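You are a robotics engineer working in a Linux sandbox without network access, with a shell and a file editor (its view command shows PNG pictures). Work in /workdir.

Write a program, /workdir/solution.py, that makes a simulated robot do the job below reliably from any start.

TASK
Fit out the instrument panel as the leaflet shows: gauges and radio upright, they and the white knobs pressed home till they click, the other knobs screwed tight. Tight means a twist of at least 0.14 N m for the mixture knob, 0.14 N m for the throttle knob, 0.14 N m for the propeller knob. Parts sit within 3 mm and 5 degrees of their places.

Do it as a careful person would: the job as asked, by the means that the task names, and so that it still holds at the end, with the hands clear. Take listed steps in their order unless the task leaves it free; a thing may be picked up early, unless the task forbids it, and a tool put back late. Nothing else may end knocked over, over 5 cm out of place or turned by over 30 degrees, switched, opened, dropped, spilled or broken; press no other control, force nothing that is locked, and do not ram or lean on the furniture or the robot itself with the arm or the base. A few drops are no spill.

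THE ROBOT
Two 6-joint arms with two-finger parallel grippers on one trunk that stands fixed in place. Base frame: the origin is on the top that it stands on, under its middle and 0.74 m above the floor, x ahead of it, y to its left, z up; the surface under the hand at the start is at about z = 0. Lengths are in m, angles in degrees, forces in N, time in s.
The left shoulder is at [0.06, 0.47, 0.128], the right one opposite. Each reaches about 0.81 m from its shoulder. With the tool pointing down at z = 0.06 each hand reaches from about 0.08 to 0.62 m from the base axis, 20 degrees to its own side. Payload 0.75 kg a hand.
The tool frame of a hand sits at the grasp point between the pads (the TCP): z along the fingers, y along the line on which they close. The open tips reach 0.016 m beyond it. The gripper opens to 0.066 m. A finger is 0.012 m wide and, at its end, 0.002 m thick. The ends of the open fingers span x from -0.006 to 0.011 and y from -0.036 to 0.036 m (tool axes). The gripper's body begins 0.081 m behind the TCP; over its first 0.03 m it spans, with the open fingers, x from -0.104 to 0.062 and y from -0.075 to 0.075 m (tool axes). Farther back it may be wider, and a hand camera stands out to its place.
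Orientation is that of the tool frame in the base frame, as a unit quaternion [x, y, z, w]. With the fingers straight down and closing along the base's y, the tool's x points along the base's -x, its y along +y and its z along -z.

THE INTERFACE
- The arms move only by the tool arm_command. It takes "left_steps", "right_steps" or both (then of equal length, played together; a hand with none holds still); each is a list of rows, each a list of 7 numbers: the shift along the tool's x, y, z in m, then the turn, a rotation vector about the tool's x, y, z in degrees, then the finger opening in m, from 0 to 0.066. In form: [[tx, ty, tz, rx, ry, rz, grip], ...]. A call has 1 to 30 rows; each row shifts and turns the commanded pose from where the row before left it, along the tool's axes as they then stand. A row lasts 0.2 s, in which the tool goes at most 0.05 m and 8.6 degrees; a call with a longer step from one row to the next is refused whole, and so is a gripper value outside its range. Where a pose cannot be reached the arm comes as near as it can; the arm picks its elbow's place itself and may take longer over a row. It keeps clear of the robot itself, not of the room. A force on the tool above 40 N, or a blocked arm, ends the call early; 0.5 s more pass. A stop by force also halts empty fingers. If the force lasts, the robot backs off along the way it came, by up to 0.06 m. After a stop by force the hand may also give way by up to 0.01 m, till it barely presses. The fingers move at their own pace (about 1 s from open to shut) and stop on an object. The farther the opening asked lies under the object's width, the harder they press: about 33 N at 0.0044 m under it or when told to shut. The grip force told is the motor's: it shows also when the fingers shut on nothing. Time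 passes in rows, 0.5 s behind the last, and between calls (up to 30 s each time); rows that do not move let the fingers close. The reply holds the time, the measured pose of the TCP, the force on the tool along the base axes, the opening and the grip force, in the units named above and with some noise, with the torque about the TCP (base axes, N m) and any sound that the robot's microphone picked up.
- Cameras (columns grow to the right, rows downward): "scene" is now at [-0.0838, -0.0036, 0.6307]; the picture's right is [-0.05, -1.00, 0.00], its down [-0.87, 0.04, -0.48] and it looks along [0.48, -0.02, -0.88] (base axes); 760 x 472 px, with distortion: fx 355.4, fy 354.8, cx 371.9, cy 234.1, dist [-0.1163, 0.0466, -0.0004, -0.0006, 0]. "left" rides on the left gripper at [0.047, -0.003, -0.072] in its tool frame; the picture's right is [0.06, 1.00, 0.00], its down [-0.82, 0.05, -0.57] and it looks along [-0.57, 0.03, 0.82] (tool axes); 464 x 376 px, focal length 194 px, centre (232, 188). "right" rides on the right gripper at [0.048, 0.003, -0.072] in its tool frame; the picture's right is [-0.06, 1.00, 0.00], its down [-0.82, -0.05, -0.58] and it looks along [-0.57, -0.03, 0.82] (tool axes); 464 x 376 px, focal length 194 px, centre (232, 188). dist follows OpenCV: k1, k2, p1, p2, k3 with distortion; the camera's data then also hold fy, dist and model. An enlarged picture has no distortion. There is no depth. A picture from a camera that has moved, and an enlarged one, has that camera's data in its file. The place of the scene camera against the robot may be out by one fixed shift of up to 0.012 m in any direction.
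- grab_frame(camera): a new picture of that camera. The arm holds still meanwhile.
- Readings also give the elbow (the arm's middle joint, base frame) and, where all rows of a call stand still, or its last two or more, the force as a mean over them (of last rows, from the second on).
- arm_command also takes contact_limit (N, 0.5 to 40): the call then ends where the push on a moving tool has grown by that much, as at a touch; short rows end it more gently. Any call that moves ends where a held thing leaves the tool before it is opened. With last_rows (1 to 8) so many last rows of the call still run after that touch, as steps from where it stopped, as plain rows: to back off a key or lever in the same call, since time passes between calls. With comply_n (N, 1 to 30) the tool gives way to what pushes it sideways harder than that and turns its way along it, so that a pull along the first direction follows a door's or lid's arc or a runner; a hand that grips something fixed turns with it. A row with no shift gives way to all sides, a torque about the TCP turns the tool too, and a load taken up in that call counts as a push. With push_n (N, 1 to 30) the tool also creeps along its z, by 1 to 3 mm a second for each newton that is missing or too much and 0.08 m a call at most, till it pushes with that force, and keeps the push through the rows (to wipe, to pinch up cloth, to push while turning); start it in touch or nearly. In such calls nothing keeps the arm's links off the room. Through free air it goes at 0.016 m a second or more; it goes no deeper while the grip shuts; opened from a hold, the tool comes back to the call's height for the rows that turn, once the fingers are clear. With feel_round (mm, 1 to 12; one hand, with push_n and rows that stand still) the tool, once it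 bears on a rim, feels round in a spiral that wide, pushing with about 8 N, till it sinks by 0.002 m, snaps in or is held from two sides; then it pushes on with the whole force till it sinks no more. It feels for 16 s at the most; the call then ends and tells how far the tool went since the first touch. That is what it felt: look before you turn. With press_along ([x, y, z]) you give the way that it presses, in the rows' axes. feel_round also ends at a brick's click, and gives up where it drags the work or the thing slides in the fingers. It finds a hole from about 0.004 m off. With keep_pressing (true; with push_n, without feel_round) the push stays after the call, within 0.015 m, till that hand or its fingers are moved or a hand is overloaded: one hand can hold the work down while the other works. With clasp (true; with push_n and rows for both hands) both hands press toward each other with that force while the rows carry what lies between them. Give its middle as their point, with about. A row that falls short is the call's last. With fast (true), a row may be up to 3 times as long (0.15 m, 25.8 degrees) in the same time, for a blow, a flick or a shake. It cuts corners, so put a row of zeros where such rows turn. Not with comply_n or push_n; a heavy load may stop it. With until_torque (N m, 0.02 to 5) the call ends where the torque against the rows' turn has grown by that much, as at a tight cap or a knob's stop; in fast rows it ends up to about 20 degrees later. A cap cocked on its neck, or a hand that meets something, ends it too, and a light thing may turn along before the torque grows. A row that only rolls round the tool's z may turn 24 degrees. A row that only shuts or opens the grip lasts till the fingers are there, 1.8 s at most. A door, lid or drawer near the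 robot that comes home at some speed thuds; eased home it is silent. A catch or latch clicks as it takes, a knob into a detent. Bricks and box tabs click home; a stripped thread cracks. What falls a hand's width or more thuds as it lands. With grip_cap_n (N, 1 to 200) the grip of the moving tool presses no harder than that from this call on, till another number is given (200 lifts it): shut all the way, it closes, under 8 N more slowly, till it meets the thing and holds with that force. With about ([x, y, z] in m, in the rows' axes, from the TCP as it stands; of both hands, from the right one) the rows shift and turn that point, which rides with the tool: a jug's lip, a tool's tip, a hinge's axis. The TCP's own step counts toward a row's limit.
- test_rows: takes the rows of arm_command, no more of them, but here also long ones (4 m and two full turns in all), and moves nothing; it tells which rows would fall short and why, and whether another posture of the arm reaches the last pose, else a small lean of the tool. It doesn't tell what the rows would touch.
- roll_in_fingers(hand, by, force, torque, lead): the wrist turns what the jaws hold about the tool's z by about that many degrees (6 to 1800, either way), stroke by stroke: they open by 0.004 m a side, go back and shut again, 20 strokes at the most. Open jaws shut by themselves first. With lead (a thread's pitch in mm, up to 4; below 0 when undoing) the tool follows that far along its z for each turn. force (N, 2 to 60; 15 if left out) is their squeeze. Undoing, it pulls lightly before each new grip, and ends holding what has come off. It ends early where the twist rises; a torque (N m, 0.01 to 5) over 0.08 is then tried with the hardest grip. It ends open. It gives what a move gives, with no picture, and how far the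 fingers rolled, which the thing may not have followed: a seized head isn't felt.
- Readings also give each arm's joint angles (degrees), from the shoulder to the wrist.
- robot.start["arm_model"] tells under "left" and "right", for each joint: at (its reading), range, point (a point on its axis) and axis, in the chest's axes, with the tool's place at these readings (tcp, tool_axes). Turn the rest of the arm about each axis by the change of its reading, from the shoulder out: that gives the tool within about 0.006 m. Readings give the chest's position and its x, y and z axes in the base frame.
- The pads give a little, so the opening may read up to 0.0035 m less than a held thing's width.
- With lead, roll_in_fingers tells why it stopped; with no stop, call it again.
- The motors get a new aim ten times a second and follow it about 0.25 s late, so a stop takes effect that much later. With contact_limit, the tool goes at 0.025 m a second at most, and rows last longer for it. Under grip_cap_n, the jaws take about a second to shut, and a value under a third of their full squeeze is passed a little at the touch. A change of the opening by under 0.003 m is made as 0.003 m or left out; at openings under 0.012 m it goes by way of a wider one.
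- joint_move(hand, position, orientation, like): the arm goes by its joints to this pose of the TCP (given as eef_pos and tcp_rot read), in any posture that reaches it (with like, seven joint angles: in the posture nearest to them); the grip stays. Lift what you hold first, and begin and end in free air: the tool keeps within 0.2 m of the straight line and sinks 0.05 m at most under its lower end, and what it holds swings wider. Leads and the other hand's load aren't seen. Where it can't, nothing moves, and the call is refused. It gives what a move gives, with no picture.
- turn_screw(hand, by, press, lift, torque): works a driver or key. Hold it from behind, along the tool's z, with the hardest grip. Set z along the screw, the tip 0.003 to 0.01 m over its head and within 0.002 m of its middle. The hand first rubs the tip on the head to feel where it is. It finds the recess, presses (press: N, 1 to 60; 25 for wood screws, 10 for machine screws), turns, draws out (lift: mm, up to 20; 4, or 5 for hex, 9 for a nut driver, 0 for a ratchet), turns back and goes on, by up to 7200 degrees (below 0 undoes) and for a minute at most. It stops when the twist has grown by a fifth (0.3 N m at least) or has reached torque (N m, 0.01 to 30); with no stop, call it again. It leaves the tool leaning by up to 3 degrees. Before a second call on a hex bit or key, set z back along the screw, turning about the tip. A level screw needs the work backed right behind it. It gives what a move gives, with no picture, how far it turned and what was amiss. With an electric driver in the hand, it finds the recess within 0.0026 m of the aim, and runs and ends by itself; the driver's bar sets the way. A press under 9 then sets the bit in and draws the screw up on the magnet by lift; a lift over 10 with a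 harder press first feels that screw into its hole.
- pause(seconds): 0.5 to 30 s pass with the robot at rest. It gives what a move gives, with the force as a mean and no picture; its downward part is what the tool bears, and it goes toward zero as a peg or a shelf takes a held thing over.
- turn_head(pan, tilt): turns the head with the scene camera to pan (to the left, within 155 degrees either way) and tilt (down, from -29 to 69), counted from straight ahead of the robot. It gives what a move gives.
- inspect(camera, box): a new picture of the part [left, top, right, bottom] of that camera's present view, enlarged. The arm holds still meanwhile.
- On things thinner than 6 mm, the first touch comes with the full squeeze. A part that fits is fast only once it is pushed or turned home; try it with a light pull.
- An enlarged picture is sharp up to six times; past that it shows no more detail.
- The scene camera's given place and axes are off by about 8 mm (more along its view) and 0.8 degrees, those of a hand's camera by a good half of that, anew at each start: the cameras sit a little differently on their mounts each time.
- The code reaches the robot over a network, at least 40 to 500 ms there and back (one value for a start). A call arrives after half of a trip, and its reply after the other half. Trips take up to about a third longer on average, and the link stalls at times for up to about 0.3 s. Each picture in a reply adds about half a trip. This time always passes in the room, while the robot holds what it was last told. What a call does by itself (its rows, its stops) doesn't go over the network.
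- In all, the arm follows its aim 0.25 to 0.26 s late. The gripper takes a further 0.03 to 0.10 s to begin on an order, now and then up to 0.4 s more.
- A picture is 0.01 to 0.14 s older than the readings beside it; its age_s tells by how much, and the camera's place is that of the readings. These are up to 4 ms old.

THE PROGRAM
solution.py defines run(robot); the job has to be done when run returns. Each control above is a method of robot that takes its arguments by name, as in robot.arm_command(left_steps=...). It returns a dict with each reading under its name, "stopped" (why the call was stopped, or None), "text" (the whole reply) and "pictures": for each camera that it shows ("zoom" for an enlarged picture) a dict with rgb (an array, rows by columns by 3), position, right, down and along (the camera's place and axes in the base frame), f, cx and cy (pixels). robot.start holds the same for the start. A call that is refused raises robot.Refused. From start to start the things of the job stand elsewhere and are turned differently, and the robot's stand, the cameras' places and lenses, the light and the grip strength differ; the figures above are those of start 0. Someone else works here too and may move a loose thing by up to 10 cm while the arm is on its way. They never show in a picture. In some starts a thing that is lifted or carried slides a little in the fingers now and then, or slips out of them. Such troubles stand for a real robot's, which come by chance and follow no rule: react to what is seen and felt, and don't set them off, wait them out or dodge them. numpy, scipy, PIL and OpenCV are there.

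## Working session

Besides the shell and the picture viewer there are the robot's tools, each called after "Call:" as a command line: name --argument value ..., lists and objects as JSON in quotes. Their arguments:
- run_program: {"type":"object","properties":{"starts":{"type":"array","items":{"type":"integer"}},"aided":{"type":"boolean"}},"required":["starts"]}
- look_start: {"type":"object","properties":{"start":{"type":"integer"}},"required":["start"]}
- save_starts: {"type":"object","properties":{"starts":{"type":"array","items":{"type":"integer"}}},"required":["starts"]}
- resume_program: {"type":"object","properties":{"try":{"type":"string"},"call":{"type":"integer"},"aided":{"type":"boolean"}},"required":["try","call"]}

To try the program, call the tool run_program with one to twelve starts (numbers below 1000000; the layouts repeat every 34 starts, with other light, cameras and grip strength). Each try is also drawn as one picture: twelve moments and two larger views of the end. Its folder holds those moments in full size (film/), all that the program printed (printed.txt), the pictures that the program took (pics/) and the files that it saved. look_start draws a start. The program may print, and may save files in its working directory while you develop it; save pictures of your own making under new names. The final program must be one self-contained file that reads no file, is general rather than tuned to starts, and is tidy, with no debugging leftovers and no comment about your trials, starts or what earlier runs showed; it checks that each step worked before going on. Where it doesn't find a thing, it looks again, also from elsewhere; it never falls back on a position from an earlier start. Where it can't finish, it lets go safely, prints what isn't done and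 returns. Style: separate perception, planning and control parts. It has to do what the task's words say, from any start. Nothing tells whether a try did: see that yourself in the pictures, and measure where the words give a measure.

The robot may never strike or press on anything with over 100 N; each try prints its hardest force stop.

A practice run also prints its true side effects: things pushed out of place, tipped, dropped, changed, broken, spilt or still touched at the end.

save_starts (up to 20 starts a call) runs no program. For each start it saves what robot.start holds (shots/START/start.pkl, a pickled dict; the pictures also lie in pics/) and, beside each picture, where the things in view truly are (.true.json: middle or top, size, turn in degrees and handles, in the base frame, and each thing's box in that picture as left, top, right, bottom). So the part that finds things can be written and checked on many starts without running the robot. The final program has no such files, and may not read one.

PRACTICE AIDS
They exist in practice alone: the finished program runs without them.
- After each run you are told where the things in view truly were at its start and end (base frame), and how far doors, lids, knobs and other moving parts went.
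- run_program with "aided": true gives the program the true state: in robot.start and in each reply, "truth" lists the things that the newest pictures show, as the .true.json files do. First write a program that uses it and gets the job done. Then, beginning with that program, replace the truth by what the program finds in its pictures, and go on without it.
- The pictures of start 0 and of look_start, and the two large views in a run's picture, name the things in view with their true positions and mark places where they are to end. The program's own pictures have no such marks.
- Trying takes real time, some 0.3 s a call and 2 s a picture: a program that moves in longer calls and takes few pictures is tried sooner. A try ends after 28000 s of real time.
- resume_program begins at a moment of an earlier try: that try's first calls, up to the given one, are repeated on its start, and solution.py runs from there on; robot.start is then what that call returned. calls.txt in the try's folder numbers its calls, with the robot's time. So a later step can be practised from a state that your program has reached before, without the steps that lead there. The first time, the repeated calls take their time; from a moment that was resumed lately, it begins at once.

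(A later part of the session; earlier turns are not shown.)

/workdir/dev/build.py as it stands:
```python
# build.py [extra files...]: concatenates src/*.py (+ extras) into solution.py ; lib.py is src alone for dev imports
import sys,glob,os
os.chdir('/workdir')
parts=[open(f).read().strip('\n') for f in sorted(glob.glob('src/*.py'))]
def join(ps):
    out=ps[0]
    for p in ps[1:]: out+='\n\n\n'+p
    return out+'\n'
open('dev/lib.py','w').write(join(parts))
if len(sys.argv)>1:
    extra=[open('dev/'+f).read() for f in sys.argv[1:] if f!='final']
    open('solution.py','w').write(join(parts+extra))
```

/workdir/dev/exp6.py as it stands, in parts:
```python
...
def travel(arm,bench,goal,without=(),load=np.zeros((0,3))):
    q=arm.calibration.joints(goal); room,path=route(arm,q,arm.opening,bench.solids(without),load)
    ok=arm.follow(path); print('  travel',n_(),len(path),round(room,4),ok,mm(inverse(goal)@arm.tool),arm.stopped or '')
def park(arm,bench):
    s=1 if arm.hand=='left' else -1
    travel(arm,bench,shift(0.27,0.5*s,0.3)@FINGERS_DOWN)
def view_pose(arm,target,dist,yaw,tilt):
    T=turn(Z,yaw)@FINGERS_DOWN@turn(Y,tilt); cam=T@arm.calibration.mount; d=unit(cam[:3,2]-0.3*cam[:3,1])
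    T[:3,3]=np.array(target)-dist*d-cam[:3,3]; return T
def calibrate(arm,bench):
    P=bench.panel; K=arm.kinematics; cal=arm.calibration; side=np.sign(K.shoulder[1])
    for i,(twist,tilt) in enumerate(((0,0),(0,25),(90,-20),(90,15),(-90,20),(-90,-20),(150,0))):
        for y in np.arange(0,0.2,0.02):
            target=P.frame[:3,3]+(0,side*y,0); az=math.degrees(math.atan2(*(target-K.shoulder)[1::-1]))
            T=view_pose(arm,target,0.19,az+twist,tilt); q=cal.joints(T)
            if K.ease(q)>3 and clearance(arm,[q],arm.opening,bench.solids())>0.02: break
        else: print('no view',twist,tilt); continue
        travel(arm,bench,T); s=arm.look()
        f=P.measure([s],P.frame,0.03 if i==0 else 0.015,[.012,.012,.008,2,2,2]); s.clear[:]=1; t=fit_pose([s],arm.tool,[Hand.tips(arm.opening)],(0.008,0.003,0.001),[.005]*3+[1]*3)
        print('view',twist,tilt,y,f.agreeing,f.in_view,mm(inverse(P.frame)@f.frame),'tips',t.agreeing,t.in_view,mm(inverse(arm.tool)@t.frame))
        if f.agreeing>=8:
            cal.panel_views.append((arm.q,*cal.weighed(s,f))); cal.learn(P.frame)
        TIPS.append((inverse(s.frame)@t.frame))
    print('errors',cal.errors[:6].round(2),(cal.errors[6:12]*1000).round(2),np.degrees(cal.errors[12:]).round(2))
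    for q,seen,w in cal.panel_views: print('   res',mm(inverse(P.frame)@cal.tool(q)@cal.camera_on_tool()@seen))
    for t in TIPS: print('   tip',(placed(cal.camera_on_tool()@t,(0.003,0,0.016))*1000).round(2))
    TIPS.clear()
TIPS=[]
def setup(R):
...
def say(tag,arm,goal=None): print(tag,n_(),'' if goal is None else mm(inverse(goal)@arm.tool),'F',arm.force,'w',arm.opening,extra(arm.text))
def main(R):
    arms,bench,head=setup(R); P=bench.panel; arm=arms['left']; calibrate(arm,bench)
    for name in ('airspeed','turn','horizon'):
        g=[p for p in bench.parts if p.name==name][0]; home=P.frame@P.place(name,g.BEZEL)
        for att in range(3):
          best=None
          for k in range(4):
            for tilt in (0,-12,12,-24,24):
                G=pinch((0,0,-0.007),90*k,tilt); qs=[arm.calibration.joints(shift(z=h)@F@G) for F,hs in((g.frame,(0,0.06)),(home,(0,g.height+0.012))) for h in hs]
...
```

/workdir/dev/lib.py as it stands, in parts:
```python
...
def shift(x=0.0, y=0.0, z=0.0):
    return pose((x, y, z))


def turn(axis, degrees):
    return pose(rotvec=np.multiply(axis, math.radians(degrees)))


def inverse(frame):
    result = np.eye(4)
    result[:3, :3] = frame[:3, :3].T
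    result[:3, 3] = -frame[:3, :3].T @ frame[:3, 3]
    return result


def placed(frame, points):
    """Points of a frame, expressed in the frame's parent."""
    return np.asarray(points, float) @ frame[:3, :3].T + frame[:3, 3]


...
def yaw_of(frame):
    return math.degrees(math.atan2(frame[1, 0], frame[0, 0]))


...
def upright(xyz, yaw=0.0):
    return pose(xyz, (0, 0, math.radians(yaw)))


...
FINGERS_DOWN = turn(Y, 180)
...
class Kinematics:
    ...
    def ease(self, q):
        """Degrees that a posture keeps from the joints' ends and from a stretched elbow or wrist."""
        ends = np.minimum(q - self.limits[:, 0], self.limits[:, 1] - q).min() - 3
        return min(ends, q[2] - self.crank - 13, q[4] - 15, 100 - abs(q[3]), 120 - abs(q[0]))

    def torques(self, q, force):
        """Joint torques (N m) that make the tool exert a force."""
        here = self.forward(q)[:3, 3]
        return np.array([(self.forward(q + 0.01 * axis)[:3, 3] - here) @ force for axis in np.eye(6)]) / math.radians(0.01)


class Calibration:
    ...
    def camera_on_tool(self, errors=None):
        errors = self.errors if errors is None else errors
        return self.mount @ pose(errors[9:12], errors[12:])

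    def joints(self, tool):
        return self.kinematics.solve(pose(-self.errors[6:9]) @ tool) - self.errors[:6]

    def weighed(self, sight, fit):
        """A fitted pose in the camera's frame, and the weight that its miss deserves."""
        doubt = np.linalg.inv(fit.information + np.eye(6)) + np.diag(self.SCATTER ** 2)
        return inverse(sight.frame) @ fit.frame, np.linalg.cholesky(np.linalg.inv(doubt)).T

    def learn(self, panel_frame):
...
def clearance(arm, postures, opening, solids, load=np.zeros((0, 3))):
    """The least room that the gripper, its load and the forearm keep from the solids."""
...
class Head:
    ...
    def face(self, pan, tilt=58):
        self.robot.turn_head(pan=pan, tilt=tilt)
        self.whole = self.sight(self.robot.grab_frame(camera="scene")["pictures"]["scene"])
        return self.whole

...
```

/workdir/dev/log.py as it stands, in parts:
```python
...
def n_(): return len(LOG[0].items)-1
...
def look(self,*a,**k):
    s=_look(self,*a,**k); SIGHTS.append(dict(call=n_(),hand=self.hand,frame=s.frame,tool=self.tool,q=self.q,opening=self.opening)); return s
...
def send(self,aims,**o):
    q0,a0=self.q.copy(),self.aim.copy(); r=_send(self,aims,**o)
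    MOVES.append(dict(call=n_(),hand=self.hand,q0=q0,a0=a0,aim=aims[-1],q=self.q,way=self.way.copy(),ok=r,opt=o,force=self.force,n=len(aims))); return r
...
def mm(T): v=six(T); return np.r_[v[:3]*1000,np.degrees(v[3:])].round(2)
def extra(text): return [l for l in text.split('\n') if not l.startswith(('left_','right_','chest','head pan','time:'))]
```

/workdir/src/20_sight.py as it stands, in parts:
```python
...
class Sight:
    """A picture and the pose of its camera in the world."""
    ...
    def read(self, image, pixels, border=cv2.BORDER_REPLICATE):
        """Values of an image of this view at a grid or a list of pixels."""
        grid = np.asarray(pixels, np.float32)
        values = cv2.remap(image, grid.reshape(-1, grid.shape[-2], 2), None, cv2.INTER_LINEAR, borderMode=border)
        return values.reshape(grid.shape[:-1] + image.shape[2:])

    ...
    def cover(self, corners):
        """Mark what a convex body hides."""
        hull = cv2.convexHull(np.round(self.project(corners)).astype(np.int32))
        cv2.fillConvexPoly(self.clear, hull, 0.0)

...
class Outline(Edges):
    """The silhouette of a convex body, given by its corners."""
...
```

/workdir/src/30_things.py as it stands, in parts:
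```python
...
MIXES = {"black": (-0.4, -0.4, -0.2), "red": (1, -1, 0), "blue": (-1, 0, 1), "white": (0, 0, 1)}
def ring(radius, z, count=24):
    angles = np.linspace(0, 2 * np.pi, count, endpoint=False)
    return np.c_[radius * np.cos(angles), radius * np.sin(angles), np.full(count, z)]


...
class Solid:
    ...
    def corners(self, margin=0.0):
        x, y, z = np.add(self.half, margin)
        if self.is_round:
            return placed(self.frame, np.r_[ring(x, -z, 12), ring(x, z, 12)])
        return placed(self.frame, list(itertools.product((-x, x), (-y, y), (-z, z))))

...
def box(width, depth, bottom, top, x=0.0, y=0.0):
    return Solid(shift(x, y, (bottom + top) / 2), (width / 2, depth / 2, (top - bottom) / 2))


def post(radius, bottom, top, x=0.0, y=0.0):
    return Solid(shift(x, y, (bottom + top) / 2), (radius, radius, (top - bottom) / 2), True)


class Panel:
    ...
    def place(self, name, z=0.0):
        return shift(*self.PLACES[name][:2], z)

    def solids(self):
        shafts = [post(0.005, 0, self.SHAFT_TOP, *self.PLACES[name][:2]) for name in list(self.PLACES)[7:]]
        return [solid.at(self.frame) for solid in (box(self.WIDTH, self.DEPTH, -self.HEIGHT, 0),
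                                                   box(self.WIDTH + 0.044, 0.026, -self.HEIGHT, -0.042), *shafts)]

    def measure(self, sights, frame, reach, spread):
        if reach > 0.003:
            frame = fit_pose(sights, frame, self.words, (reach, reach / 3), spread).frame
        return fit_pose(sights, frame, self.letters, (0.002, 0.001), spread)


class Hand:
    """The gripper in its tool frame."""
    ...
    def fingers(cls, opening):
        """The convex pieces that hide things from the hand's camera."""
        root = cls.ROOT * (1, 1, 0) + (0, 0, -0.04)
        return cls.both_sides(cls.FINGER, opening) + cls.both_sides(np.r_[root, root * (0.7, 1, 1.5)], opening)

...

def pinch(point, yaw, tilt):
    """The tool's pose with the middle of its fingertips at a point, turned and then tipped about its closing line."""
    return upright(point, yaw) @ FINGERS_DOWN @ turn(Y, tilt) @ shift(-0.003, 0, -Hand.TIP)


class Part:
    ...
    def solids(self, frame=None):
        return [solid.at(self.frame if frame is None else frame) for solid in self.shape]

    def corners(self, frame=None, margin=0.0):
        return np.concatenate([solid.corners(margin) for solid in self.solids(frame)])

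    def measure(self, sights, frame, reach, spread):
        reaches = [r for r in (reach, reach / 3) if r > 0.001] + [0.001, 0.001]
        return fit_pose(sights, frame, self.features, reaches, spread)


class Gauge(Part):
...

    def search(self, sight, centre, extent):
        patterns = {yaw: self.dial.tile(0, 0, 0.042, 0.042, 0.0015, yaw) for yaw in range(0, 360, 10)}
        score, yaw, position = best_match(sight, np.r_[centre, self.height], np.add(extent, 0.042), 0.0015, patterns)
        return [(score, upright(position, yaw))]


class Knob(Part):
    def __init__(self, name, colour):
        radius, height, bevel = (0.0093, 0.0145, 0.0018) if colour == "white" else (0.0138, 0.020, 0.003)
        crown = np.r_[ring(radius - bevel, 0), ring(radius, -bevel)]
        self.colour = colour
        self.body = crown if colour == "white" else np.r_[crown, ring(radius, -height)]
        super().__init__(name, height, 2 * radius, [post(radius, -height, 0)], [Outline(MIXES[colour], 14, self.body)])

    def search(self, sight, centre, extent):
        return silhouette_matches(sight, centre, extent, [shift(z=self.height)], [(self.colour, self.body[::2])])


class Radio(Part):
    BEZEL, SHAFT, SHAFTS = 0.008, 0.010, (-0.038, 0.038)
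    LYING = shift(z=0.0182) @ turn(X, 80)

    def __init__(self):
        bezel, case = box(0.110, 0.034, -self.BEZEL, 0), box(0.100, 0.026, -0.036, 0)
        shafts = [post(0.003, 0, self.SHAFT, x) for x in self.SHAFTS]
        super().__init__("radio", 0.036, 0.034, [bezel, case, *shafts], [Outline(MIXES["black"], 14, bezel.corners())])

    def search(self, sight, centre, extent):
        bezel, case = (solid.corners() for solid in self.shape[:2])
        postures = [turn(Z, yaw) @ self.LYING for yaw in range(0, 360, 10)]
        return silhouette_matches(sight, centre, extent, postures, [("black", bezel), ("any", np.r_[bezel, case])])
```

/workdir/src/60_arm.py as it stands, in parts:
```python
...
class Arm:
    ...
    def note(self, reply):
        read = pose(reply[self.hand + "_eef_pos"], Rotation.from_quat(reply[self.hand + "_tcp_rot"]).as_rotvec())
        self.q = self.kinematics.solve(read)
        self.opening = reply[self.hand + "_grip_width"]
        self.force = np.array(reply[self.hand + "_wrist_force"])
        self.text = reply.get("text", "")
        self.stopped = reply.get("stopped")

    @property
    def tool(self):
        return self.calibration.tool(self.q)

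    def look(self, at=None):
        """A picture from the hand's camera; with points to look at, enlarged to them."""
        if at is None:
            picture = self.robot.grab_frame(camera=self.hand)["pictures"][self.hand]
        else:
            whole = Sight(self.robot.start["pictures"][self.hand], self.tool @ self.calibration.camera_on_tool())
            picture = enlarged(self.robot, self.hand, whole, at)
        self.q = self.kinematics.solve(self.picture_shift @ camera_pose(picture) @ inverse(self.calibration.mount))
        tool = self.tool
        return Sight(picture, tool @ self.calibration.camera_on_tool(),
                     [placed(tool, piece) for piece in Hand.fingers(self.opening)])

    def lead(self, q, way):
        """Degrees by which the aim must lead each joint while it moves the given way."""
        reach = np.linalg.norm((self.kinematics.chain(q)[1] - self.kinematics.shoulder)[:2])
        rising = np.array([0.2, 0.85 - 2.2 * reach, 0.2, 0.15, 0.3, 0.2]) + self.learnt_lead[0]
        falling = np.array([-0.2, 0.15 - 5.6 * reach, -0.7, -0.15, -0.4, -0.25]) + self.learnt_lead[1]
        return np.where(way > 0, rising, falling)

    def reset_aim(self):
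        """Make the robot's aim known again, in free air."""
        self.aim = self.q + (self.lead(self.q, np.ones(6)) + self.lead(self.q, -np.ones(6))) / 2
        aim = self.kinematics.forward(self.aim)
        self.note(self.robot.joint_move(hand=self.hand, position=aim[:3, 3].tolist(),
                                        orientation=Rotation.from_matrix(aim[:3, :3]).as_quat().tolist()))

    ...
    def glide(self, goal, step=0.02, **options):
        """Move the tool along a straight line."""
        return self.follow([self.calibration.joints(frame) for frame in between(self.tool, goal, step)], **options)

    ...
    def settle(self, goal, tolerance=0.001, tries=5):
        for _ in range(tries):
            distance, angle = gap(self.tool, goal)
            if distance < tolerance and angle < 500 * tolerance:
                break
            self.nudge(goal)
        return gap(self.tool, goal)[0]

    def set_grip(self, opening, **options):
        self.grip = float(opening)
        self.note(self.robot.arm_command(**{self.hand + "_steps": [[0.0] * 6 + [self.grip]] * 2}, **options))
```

View /workdir/tmp/m.png

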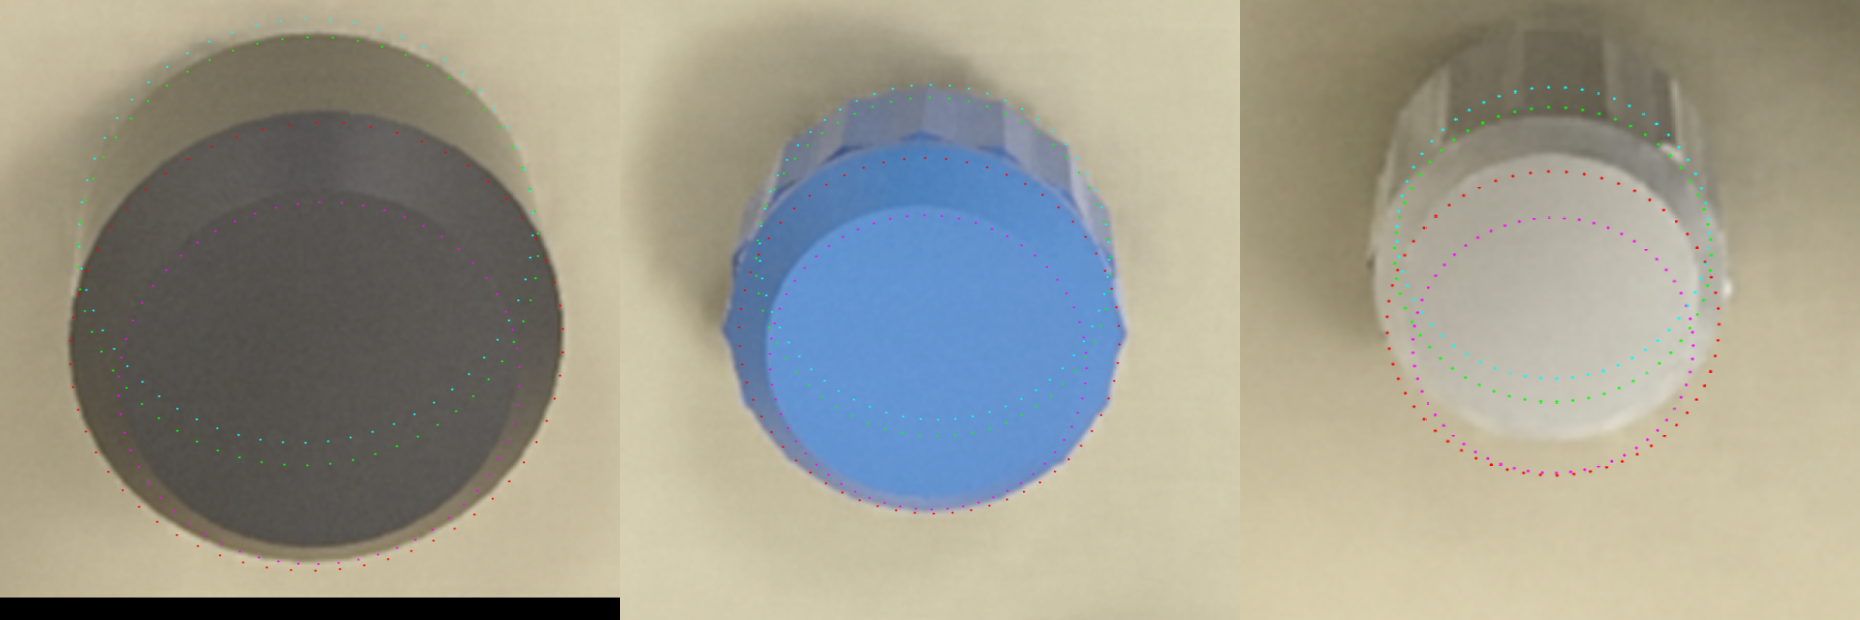

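```bash
cd /workdir; python3 - <<'E'
s=open('src/30_things.py').read()
a=s.index("class Knob(Part):"); b=s.index("    def search",a)
s=s[:a]+'''class Knob(Part):
    # Colour: radius, height, and the heights of the bevels at the top and at the foot.
    SIZES = {"white": (0.0093, 0.0145, 0.002, 0.0015), "black": (0.0138, 0.020, 0.004, 0.0045),
             "red": (0.0138, 0.020, 0.004, 0.002), "blue": (0.0138, 0.020, 0.004, 0.002)}

    def __init__(self, name, colour):
        radius, height, bevel, foot = self.SIZES[colour]
        crown = np.r_[ring(radius - 0.7 * bevel, 0), ring(radius, -bevel)]
        self.colour = colour
        self.body = crown if colour == "white" else np.r_[crown, ring(radius, foot - height)]
        outlines = [Outline(MIXES[colour], 14, body) for body in (crown, self.body)]
        super().__init__(name, height, 2 * radius, [post(radius, -height, 0)], outlines)

'''+s[b:]
s=s.replace("0.008, 0.010, (-0.038, 0.038)","0.008, 0.012, (-0.039, 0.039)").replace("shift(z=0.0182)","shift(z=0.018)").replace("box(0.100, 0.026, -0.036, 0)","box(0.100, 0.026, -0.034, 0)").replace('"radio", 0.036,','"radio", 0.034,')
s=s.replace('''def pinch(point, yaw, tilt):
    """The tool's pose with the middle of its fingertips at a point, turned and then tipped about its closing line."""
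    return upright(point, yaw) @ FINGERS_DOWN @ turn(Y, tilt) @ shift(-0.003, 0, -Hand.TIP)''','''def pinch(point, yaw, tilt, pad_middle=0.003):
    """The tool's pose with the middle of its fingertips at a point, turned and then tipped about its closing line."""
    return upright(point, yaw) @ FINGERS_DOWN @ turn(Y, tilt) @ shift(-pad_middle, 0, -Hand.TIP)''')
open('src/30_things.py','w').write(s)
s=open('src/60_arm.py').read()
s=s.replace('''        self.stopped = reply.get("stopped")
''','''        self.stopped = reply.get("stopped")
        self.heard += [reply["heard"]] if "heard" in reply else []
''')
s=s.replace("def look(self, at=None):","def look(self, at=None, past_fingers=True):").replace('''        return Sight(picture, tool @ self.calibration.camera_on_tool(),
                     [placed(tool, piece) for piece in Hand.fingers(self.opening)])''','''        fingers = [placed(tool, piece) for piece in Hand.fingers(self.opening) if past_fingers]
        return Sight(picture, tool @ self.calibration.camera_on_tool(), fingers)''')
open('src/60_arm.py','w').write(s)
s=open('dev/exp6.py').read()
s=s[:s.index('def main(R):')]
s=s.replace("for i,(twist,tilt) in enumerate(((0,0),(0,25),(90,-20),(90,15),(-90,20),(-90,-20),(150,0))):","for i,(twist,tilt) in enumerate(((0,0),(90,-20),(90,20),(-90,20),(-90,-20))):")
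s=s.replace("cal.panel_views.append((arm.q,*cal.weighed(s,f))); cal.learn(P.frame)","cal.panel_views.append((arm.q,*cal.weighed(s,f))); cal.tip_views.append(cal.weighed(s,t)); cal.learn(P.frame)")
s=s.replace("        print('view'","        if 0: print('view'").replace("    for t in TIPS: print","    for t in TIPS[:1]: print").replace("    for q,seen,w in cal.panel_views: print('   res',mm(inverse(P.frame)@cal.tool(q)@cal.camera_on_tool()@seen))","    print('   res',np.abs([mm(inverse(P.frame)@cal.tool(q)@cal.camera_on_tool()@seen) for q,seen,w in cal.panel_views]).max(0))")
s=s.replace("print('  travel',n_(),len(path),round(room,4),ok,mm(inverse(goal)@arm.tool),arm.stopped or '')","m=mm(inverse(goal)@arm.tool)\n    if room<0.01 or not ok or abs(m[:3]).max()>4: print('  travel',n_(),len(path),round(room,4),ok,m,extra(arm.text))")
open('dev/expbase.py','w').write(s)
s=open('dev/log.py').read().replace("'head pan','time:'","'head pan','time:','left joints','right joints','stops so far'"); open('dev/log.py','w').write(s)
E
cat > dev/exp7.py <<'E'
def find(arm,part,spread,reach=0.004,ext=0.16):
    s=arm.look(); m=part.search(s,part.frame[:2,3],(ext,ext)); F=m[0][1]
    z=arm.look(part.corners(F,0.008)); f=part.measure([z],F,reach,spread); print(' found',n_(),round(m[0][0],2),f.agreeing,f.in_view,mm(inverse(part.frame)@f.frame)); part.frame=f.frame
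def inhand(arm,part,H,spread=(.002,.002,.002,3,3,3),reach=0.003):
    z=arm.look(part.corners(arm.tool@H,0.008)); f=part.measure([z],arm.tool@H,reach,spread); H2=inverse(arm.tool)@f.frame
    print(' inhand',n_(),f.agreeing,f.in_view,'slip',mm(inverse(H)@H2)); return H2
def panel_here(arm,bench,part,H):
    s=arm.look()
    for sol in part.solids(arm.tool@H): s.cover(sol.corners())
    pf=bench.panel.measure([s],bench.panel.frame,0.002,[.001,.001,.001,.15,.15,.15]); print(' panel',pf.agreeing,pf.in_view,mm(inverse(bench.panel.frame)@pf.frame)); return pf.frame
def press(arm,home,forces):
    here=arm.q.copy(); arm.heard.clear()
    for F in forces:
        arm.send([here+arm.lead(here,arm.way)+arm.kinematics.torques(here,-F*Z)/arm.STIFFNESS]); say('press %d'%F,arm,home)
        if arm.stopped or arm.heard: break
def release(arm,w):
    arm.send([arm.q+arm.lead(arm.q,arm.way)*0.5]); arm.set_grip(w); say('open',arm); arm.glide(shift(z=0.05)@arm.tool); arm.reset_aim()
def best_of(arm,bench,cands,part,w):
    out=[]
    for key,poses in cands:
        qs=[arm.calibration.joints(T) for T in poses]; e=min(arm.kinematics.ease(q) for q in qs)
        if e>0: out.append((min(e,25)+2000*min(0.012,clearance(arm,qs,w,bench.solids([part]))),key,poses))
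    out.sort(key=lambda t:-t[0]); print(' best',out[0][:2],len(out)); return out[0][1]
def main(R):
    arms,bench,head=setup(R); P=bench.panel; arm=arms['right']; calibrate(arm,bench); off=np.r_[arm.calibration.errors[6:8],0]+(0.008,0,0)
    def tr(n,k=0):
        t=[t for t in R.start['truth'] if t['name']==n][k]; return np.array(t['centre'])*(1,1,0)+off,t['yaw']
    r=Radio(); c,yaw=tr('radio module'); r.frame=upright(c,yaw)@shift(0,-0.011)@r.LYING; bench.parts.append(r)
    K={}
    for n,col in (('radio knob','white'),('propeller knob','blue'),('throttle knob','black')):
        k=K[col]=Knob(n,col); k.frame=upright(tr(n)[0]+(0,0,k.height)); bench.parts.append(k)
    # ---- radio
    x,yw,al=best_of(arm,bench,[((x,yw,al),[shift(z=h)@r.frame@pinch((x,0,0.005),yw,al*np.sign(yw)) for h in (0,0.1)]) for x in r.SHAFTS for yw in (90,) for al in (45,)],r,0.03)
    G=pinch((x,0,0.005),yw,al); travel(arm,bench,shift(z=0.09)@r.frame@G); find(arm,r,[.005,.002,.005,1,8,1],0.006,0.24)
    arm.set_grip(0.025); travel(arm,bench,r.frame@G@shift(z=-0.03),[r]); z=arm.look(r.corners(None,0.005)); f=r.measure([z],r.frame,0.003,[.003,.002,.003,1,3,1]); print(' again',f.agreeing,f.in_view,mm(inverse(r.frame)@f.frame)); r.frame=f.frame
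    arm.glide(r.frame@G,0.01); arm.settle(r.frame@G,0.001,3); say('at shaft',arm,r.frame@G); arm.set_grip(0); say('shut',arm,r.frame@G); H=inhand(arm,r,inverse(arm.tool)@r.frame)
    spot=r.frame[:3,3]*(1,1,0)
    arm.glide(shift(z=0.10)@arm.tool); say('lifted',arm); H=inhand(arm,r,H,(.003,.003,.003,10,10,10),0.008); head.face(-30,55); head.look(r.corners(arm.tool@H,0.04))
    yaw=best_of(arm,bench,[(yaw,[upright(spot+(0,0,r.height+h),yaw)@inverse(H) for h in (0,0.09)]) for yaw in range(0,360,20)],r,0.0); S=upright(spot+(0,0,r.height),yaw)
    travel(arm,bench,shift(z=0.09)@S@inverse(H),[r],r.corners(H)); H=inhand(arm,r,H,(.003,.003,.003,10,10,10),0.008); head.look(r.corners(arm.tool@H,0.04))
    arm.glide(shift(z=0.01)@S@inverse(H)); H=inhand(arm,r,H); arm.glide(shift(z=-0.001)@S@inverse(H),0.004); say('stood',arm,S@inverse(H)); arm.set_grip(0.025); say('open',arm); arm.glide(shift(z=0.06)@arm.tool); arm.set_grip(0.066); r.frame=S
    home=P.frame@P.place('radio',r.BEZEL)
    yw=best_of(arm,bench,[(yw,[shift(z=h)@F@pinch((0,0,-0.005),yw,0) for F in (S,home) for h in (0.004,0.05)]) for yw in (0,180)],r,0.05); G=pinch((0,0,-0.0055),yw,0)
    travel(arm,bench,view_pose(arm,S[:3,3],0.14,yaw_of(S)+yw,22)); arm.look(); arm.look(r.corners(None,0.003))
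    for dx in (-0.03,0,0.03): arm.look(placed(S,[(dx+a,b,0) for a in(-.025,.025) for b in (-.02,.02)]))
    travel(arm,bench,shift(z=0.03)@S@G); z=arm.look(r.corners(None,0.01)); f=r.measure([z],S,0.006,[.005,.005,.002,1,1,5]); print(' standing',f.agreeing,f.in_view,mm(inverse(S)@f.frame)); r.frame=f.frame
    arm.glide(r.frame@G,0.01); arm.settle(r.frame@G,0.001,2); arm.set_grip(0); say('shut',arm,r.frame@G); H=inhand(arm,r,inverse(arm.tool)@r.frame); arm.glide(shift(z=0.06)@arm.tool)
    travel(arm,bench,shift(z=0.045)@home@inverse(H),[r],r.corners(H)); H=inhand(arm,r,H); home=panel_here(arm,bench,r,H)@P.place('radio',r.BEZEL)
    arm.glide(shift(z=0.030)@home@inverse(H),0.01); arm.settle(shift(z=0.030)@home@inverse(H),0.0007,3); say('over',arm,home@inverse(H))
    arm.glide(shift(z=0.020)@home@inverse(H),0.004); say('in',arm,home@inverse(H)); arm.glide(home@inverse(H),0.006); say('in',arm,home@inverse(H)); H=inhand(arm,r,H)
    press(arm,home@inverse(H),(5,10,15,20,25)); H=inhand(arm,r,H); print(mm(inverse(home)@arm.tool@H)); release(arm,0.05); r.frame=home; arm.look(); arm.look(r.corners(None,0.003))
    # ---- knobs
    for col in ('white','blue'):
        k=K[col]; depth=0.009 if col=='white' else 0.012; w=k.width+0.02
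        top=(r.frame@shift(r.SHAFTS[1],0,r.SHAFT)) if col=='white' else P.frame@P.place('propeller',P.SHAFT_TOP); rel=inverse(P.frame)@top
        yw=best_of(arm,bench,[(yw,[shift(z=h)@k.frame@pinch((0,0,-depth),yw,0,0) for h in (0,0.06)]) for yw in range(0,360,20)],k,w); G=pinch((0,0,-depth),yw,0,0)
        arm.set_grip(w); travel(arm,bench,shift(z=0.06)@k.frame@G); find(arm,k,[.005,.005,.001,.01,.01,.01],0.004,0.1)
        arm.glide(shift(z=0.018)@k.frame@G); z=arm.look(k.corners(None,0.008)); f=k.measure([z],k.frame,0.002,[.003,.003,.001,.01,.01,.01]); print(' again',f.agreeing,f.in_view,mm(inverse(k.frame)@f.frame)); k.frame=f.frame
        arm.glide(k.frame@G,0.01); arm.settle(k.frame@G,0.0007,3); say('at',arm,k.frame@G); arm.set_grip(0); say('shut',arm,k.frame@G); H=inhand(arm,k,inverse(arm.tool)@k.frame,(.001,.001,.001,1,1,.01)); arm.glide(shift(z=0.06)@arm.tool)
        yw=best_of(arm,bench,[(yw,[top@upright((0,0,k.height+h),yw)@inverse(H) for h in (0,0.015)]) for yw in range(0,360,20)],k,w)
        travel(arm,bench,top@upright((0,0,k.height+0.015),yw)@inverse(H),[k],k.corners(H)); H=inhand(arm,k,H,(.001,.001,.001,2,2,.01)); top=panel_here(arm,bench,k,H)@rel; on=top@upright((0,0,k.height),yw)@inverse(H)
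        arm.glide(shift(z=0.003)@on,0.005); arm.settle(shift(z=0.003)@on,0.0006,4); say('over',arm,on); head.face(-10,55); head.look(k.corners(arm.tool@H,0.02))
        for d in (0.002,0.005,0.009)[:3 if col=='white' else 2]: arm.glide(shift(z=-d)@on,0.003); say('in',arm,on)
        H=inhand(arm,k,H,(.001,.001,.001,2,2,.01))
        if col=='white': press(arm,on,(4,8,12,16,20,25)); H=inhand(arm,k,H,(.001,.001,.001,2,2,.01)); head.look(k.corners(arm.tool@H,0.02)); release(arm,w)
        else:
            for i in range(6):
                arm.note(R.roll_in_fingers(hand=arm.hand,by=360,lead=1.0,torque=0.2)); say('rolled',arm,on); z=arm.look(k.corners(arm.tool@H,0.008))
                f=k.measure([z],arm.tool@H,0.004,[.002,.002,.004,2,2,.01]); print('   knob',f.agreeing,f.in_view,mm(inverse(top)@f.frame)[:3])
                if 'tight' in arm.text or 'torque' in ' '.join(extra(arm.text)) or 'twist' in arm.text: break
            arm.aim=arm.q.copy(); arm.grip=w; arm.glide(shift(z=0.05)@arm.tool); arm.reset_aim()
        k.frame=top@shift(z=0.01); arm.look(k.corners(None,0.015))
    park(arm,bench); head.face(0,58); head.look(P.solids()[0].corners())
E
cd dev; python3 build.py log.py expbase.py exp7.py
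```

```text
(no output)
```

Call:
run_program --starts '[0]' --aided true

```text
start 0: the program ran to its end; ended at 503 s after 164 calls; force stops 2, the hardest at 40 N; side effects: none; picture: runs/011_start0/film.png
truly, at the start (base frame, m): airspeed gauge middle [0.383, 0.33, 0.017], turned 105.0 degrees; horizon gauge middle [0.166, 0.201, 0.023], turned 134.0 degrees; altitude gauge middle [0.496, 0.338, 0.02], turned -138.0 degrees; turn gauge middle [0.454, -0.014, 0.018], turned 75.0 degrees; heading gauge middle [0.114, 0.301, 0.021], turned 45.0 degrees; climb gauge middle [0.399, 0.232, 0.015], turned 34.0 degrees; radio module middle [0.331, -0.331, 0.016], turned 145.0 degrees; radio knob middle [0.108, -0.123, 0.007], turned -165.0 degrees; radio knob middle [0.439, -0.18, 0.007], turned -163.0 degrees; mixture knob middle [0.083, 0.027, 0.01], turned 112.0 degrees; throttle knob middle [0.272, -0.465, 0.01], turned 157.0 degrees; propeller knob middle [0.183, -0.279, 0.01], turned -37.0 degrees; leaflet middle [0.625, -0.008, 0.133], turned -83.0 degrees
truly, at the end (base frame, m): airspeed gauge middle [0.383, 0.33, 0.017], turned 105.0 degrees; horizon gauge middle [0.166, 0.201, 0.023], turned 134.0 degrees; altitude gauge middle [0.496, 0.338, 0.02], turned -138.0 degrees; turn gauge middle [0.454, -0.014, 0.018], turned 75.0 degrees; heading gauge middle [0.114, 0.301, 0.021], turned 45.0 degrees; climb gauge middle [0.399, 0.232, 0.015], turned 34.0 degrees; radio module middle [0.214, -0.013, 0.068], turned -81.0 degrees; radio knob middle [0.122, -0.212, 0.009], turned 133.0 degrees; radio knob middle [0.439, -0.18, 0.007], turned -163.0 degrees; mixture knob middle [0.083, 0.027, 0.01], turned 112.0 degrees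; throttle knob middle [0.272, -0.465, 0.01], turned 157.0 degrees; propeller knob middle [0.294, -0.172, 0.088], turned -49.0 degrees
6.78 -1.51  0.  ]
press 4 106 [  5.85  -0.45 -15.99  -1.67   2.43  -0.03] F [ 0.6 -3.3 11.7] w 0.0185 []
press 8 107 [  5.92  -0.64 -15.99  -1.67   2.43  -0.03] F [ 0.6  0.7 15.2] w 0.0185 []
press 12 108 [  6.16  -2.24 -15.81  -1.39   2.65  -0.11] F [ 2.6  9.5 22.4] w 0.0185 []
press 16 109 [  6.27  -2.77 -15.74  -1.54   2.62  -0.11] F [ 2.4  5.6 23.9] w 0.0185 []
press 20 110 [  7.03  -5.53 -14.43  -1.19   2.53  -0.43] F [ 0.4  6.8 27.1] w 0.0182 []
press 25 111 [  6.87  -5.72 -13.46  -1.29   2.6   -0.43] F [ 3.6 13.4 32.4] w 0.0182 []
 inhand 112 120 136 slip [ 0.07 -0.82  1.71  4.62 -1.84 -0.  ]
open 115  F [0.8 0.4 3.6] w 0.0389 []
 best (49.0, 60) 17
 found 122 0.87 168 180 [ 1.92  1.55  2.34  0.   -0.   -0.  ]
 again 152 180 [-0.15  0.23 -0.48  0.   -0.   -0.  ]
at 128 [-0.28  0.31  1.65  0.02  0.18 -0.17] F [-4.8 -8.7 -0.4] w 0.0482 []
shut 129 [-0.33  0.51  2.12  0.17  0.56 -0.23] F [-6.1 -6.5  0.1] w 0.0267 []
 inhand 130 130 140 slip [ 0.14  1.27 -1.95  1.97 -0.73  0.  ]
 best (49.0, 0) 17
 inhand 133 104 143 slip [ 0.12  0.36 -0.94  0.8   0.98  0.  ]
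 panel 6 6 [-0.02  0.18  0.31 -0.   -0.02  0.02]
over 139 [ 0.67 -1.29  0.11  0.59 -0.02 -0.08] F [2.2 3.9 3.5] w 0.0267 []
in 143 [ 0.35 -1.73  0.64  0.65  0.2   0.07] F [ 0.3  1.6 19.9] w 0.0267 []
in 144 [-0.59  0.63  3.46  0.09  0.32  0.01] F [ 4.7  4.3 16.3] w 0.0264 []
 inhand 145 110 140 slip [ 0.19  0.05 -0.22  3.5   0.8   0.  ]
rolled 146 [-2.56  2.06  1.57  0.48  0.12 67.75] F [2.9 2.4 2.3] w 0.062 ['fingers rolled: 292.0', 'strokes: 7']
   knob 131 180 [-0.8   0.25 17.27]
rolled 148 [-2.03 -1.32 21.16  1.55  1.36 93.81] F [-0.9 -1.1  2.8] w 0.0657 ['fingers rolled: 233.0', 'strokes: 4']
   knob 101 180 [-4.89  3.7  14.74]
rolled 150 [-4.44 -1.13 19.3   1.17  2.12 49.91] F [8.9 9.4 0. ] w 0.0261 ['fingers rolled: 20.0', 'strokes: 3', 'stopped: the arm has no room for the strokes']
   knob 64 113 [-5.23  0.03 14.99]
rolled 152 [-2.85 -1.03 17.21  2.25  1.97 88.27] F [-0.4  1.5 -0.3] w 0.0261 ['fingers rolled: 70.0', 'strokes: 4', 'stopped: the arm has no room for the strokes']
   knob 98 111 [-5.45  4.1  16.31]
rolled 154 [-2.39 -2.25 17.47  3.24  2.5  96.18] F [-5.2  0.2  0.7] w 0.0271 ['fingers rolled: 3.0', 'strokes: 3', 'stopped: the arm has no room for the strokes']
   knob 99 115 [-4.95  5.33 16.41]
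rolled 156 [-1.29 -3.97 33.82  4.9   2.78 96.81] F [-2.7 -0.3  5.1] w 0.0224 ['fingers rolled: 6.0', 'strokes: 1', 'stopped: the grip shut on nothing']
   knob 30 113 [ 2.79 -1.97 -3.76]
```

```bash
cd /workdir; cat runs/011_start0/printed.txt | head -70 | cut -c1-260
```

```text
panel [304.07 -47.18  51.     0.    -0.   -89.63] 30 [-0.    0.7   1.12 -0.45 -0.26  0.16]
  travel 14 25 0.03 True [ 1.03  1.95 -6.03 -0.62 -0.37 -0.23] []
errors [ 0.7   0.51 -0.53 -0.79 -2.86 -4.16] [ 5.63  0.07 -0.24 -5.55 -1.69 -3.95] [-0.12  0.01 -0.1 ]
   res [0.2  0.23 0.17 0.09 0.03 0.02]
   tip [ 3.    0.05 15.88]
 best (np.float64(32.294584213656606), (-0.039, 90, 45)) 1
 found 20 0.68 76 90 [-0.42 -2.79  3.59 -2.17  0.63  0.08]
 again 59 76 [ 0.42  0.86  1.82  0.32  2.31 -1.06]
at shaft 27 [ 0.78 -0.5  -0.25 -0.22 -0.13 -0.  ] F [14.6  8.3 -5.6] w 0.0248 []
shut 28 [ 0.43 -0.72 -0.77 -0.4  -0.07 -0.06] F [13.8  8.  -4.5] w 0.0 []
 inhand 29 39 50 slip [-2.41  1.1  -1.89  3.01 -4.71  1.34]
lifted 30  F [-0.5 -1.2 -8.3] w 0.0 []
 inhand 31 4 46 slip [-0.26  2.79 -0.37  2.47  8.73  3.37]
 best (np.float64(12.351688309436954), 180) 12
 inhand 36 6 46 slip [  0.08   2.49   2.42 -23.9    6.05  -1.41]
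 inhand 39 1 48 slip [ 0.05 -1.47 -0.31 -0.21 -0.44  2.03]
stood 40 [-1.1  -0.24  0.99  0.05 -0.19  0.35] F [3.8 0.1 5.8] w 0.0 []
open 41  F [ 3.2 -0.3  6.6] w 0.0251 []
 best (np.float64(39.00000000000023), 180) 2
 standing 6 90 [ 0.18  1.88 -2.91  0.04  0.31 -2.09]
shut 55 [-3.14  1.99 -3.27 -0.92 -1.15  0.62] F [ 5.1  0.6 20.2] w 0.0116 []
 inhand 56 28 69 slip [ 1.58  8.58 -1.74  1.31 -2.3  -9.93]
 inhand 59 11 68 slip [-0.3   0.03  0.06  0.39 -2.05  2.41]
 panel 7 7 [ 0.01  0.1  -0.1  -0.01 -0.01  0.04]
over 64 [ -3.08   0.49 -29.78  -0.05   0.1   -0.41] F [ -7.2 -19.9  -3.9] w 0.0092 []
in 65 [ -3.23   0.17 -22.49  -0.21  -0.5    0.15] F [ 2.8  7.6 14.6] w 0.0092 []
in 66 [ -4.77  -2.32 -22.66   1.02  -2.27   0.35] F [ 2.6  4.7 33.2] w 0.0092 []
 inhand 67 10 65 slip [ 0.06 -2.42  0.56 -0.36  0.3   1.38]
press 5 68 [ -4.75   0.09 -23.22   0.54  -2.56  -0.99] F [-1.4  1.5 14. ] w 0.0092 []
press 10 69 [ -4.7    0.24 -23.18   0.93  -2.62  -1.02] F [ 2.4 16.2 25. ] w 0.0092 []
press 15 70 [ -4.72   0.36 -23.2    1.09  -2.61  -1.2 ] F [-2.3  6.6 23.2] w 0.0092 []
press 20 71 [ -4.64   0.39 -23.23   1.24  -2.6   -1.13] F [ 0.7 13.3 28.8] w 0.0092 []
press 25 72 [ -4.64   0.58 -23.05   1.26  -2.76  -1.13] F [1.6 3.6 1.5] w 0.0092 ['stopped in row 1 (right hand): the force on the tool passed its limit at 40 N (the readings are from after the stop); the commanded pose is now the measured one']
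 inhand 73 10 64 slip [-0.01 -0.27  0.04 -0.03  0.1  -0.  ]
[-3.36 -0.19 23.34  1.07  2.97  1.01]
open 75  F [0.7 3.1 1.8] w 0.0502 []
 best (49.0, 0) 17
 found 83 0.87 138 180 [-0.48  2.51  2.21  0.    0.   -0.  ]
 again 146 180 [ 0.84 -0.24 -2.23 -0.    0.    0.  ]
at 87 [ 0.3  -0.17 -0.13  0.31 -0.07  0.04] F [ 0.1 -3.5 -8.4] w 0.0389 []
shut 88 [ 0.1   0.93 -1.49 -0.03 -0.08  0.04] F [ 0.4  5.6 -0.1] w 0.0178 []
 inhand 89 114 136 slip [-0.68  0.85  1.32 -3.88  0.08  0.  ]
 best (49.0, 20) 17
 inhand 92 130 134 slip [-0.64  0.01  1.32  2.6  -0.94  0.  ]
 panel 12 12 [-0.4  -0.04  0.29 -0.04  0.05  0.  ]
over 98 [  0.99   0.23 -15.67  -0.91   1.09  -0.03] F [ -4.9 -11.7  24.9] w 0.0185 []
in 102 [  3.57   0.8  -15.87  -1.39   1.82  -0.03] F [ 2.9  5.6 24.6] w 0.0185 []
in 103 [  4.44   0.47 -16.24  -1.55   2.2   -0.12] F [ 0.7  3.4 27.2] w 0.0185 []
in 104 [  5.3    0.44 -15.87  -1.68   2.42  -0.12] F [-3.4 -8.6 25.3] w 0.0185 []
 inhand 105 132 142 slip [-0.04  0.78  1.61 -6.78 -1.51  0.  ]
press 4 106 [  5.85  -0.45 -15.99  -1.67   2.43  -0.03] F [ 0.6 -3.3 11.7] w 0.0185 []
press 8 107 [  5.92  -0.64 -15.99  -1.67   2.43  -0.03] F [ 0.6  0.7 15.2] w 0.0185 []
press 12 108 [  6.16  -2.24 -15.81  -1.39   2.65  -0.11] F [ 2.6  9.5 22.4] w 0.0185 []
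press 16 109 [  6.27  -2.77 -15.74  -1.54   2.62  -0.11] F [ 2.4  5.6 23.9] w 0.0185 []
press 20 110 [  7.03  -5.53 -14.43  -1.19   2.53  -0.43] F [ 0.4  6.8 27.1] w 0.0182 []
press 25 111 [  6.87  -5.72 -13.46  -1.29   2.6   -0.43] F [ 3.6 13.4 32.4] w 0.0182 []
 inhand 112 120 136 slip [ 0.07 -0.82  1.71  4.62 -1.84 -0.  ]
open 115  F [0.8 0.4 3.6] w 0.0389 []
 best (49.0, 60) 17
 found 122 0.87 168 180 [ 1.92  1.55  2.34  0.   -0.   -0.  ]
 again 152 180 [-0.15  0.23 -0.48  0.   -0.   -0.  ]
at 128 [-0.28  0.31  1.65  0.02  0.18 -0.17] F [-4.8 -8.7 -0.4] w 0.0482 []
shut 129 [-0.33  0.51  2.12  0.17  0.56 -0.23] F [-6.1 -6.5  0.1] w 0.0267 []
 inhand 130 130 140 slip [ 0.14  1.27 -1.95  1.97 -0.73  0.  ]
 best (49.0, 0) 17
 inhand 133 104 143 slip [ 0.12  0.36 -0.94  0.8   0.98  0.  ]
 panel 6 6 [-0.02  0.18  0.31 -0.   -0.02  0.02]
over 139 [ 0.67 -1.29  0.11  0.59 -0.02 -0.08] F [2.2 3.9 3.5] w 0.0267 []
in 143 [ 0.35 -1.73  0.64  0.65  0.2   0.07] F [ 0.3  1.6 19.9] w 0.0267 []
in 144 [-0.59  0.63  3.46  0.09  0.32  0.01] F [ 4.7  4.3 16.3] w 0.0264 []
```

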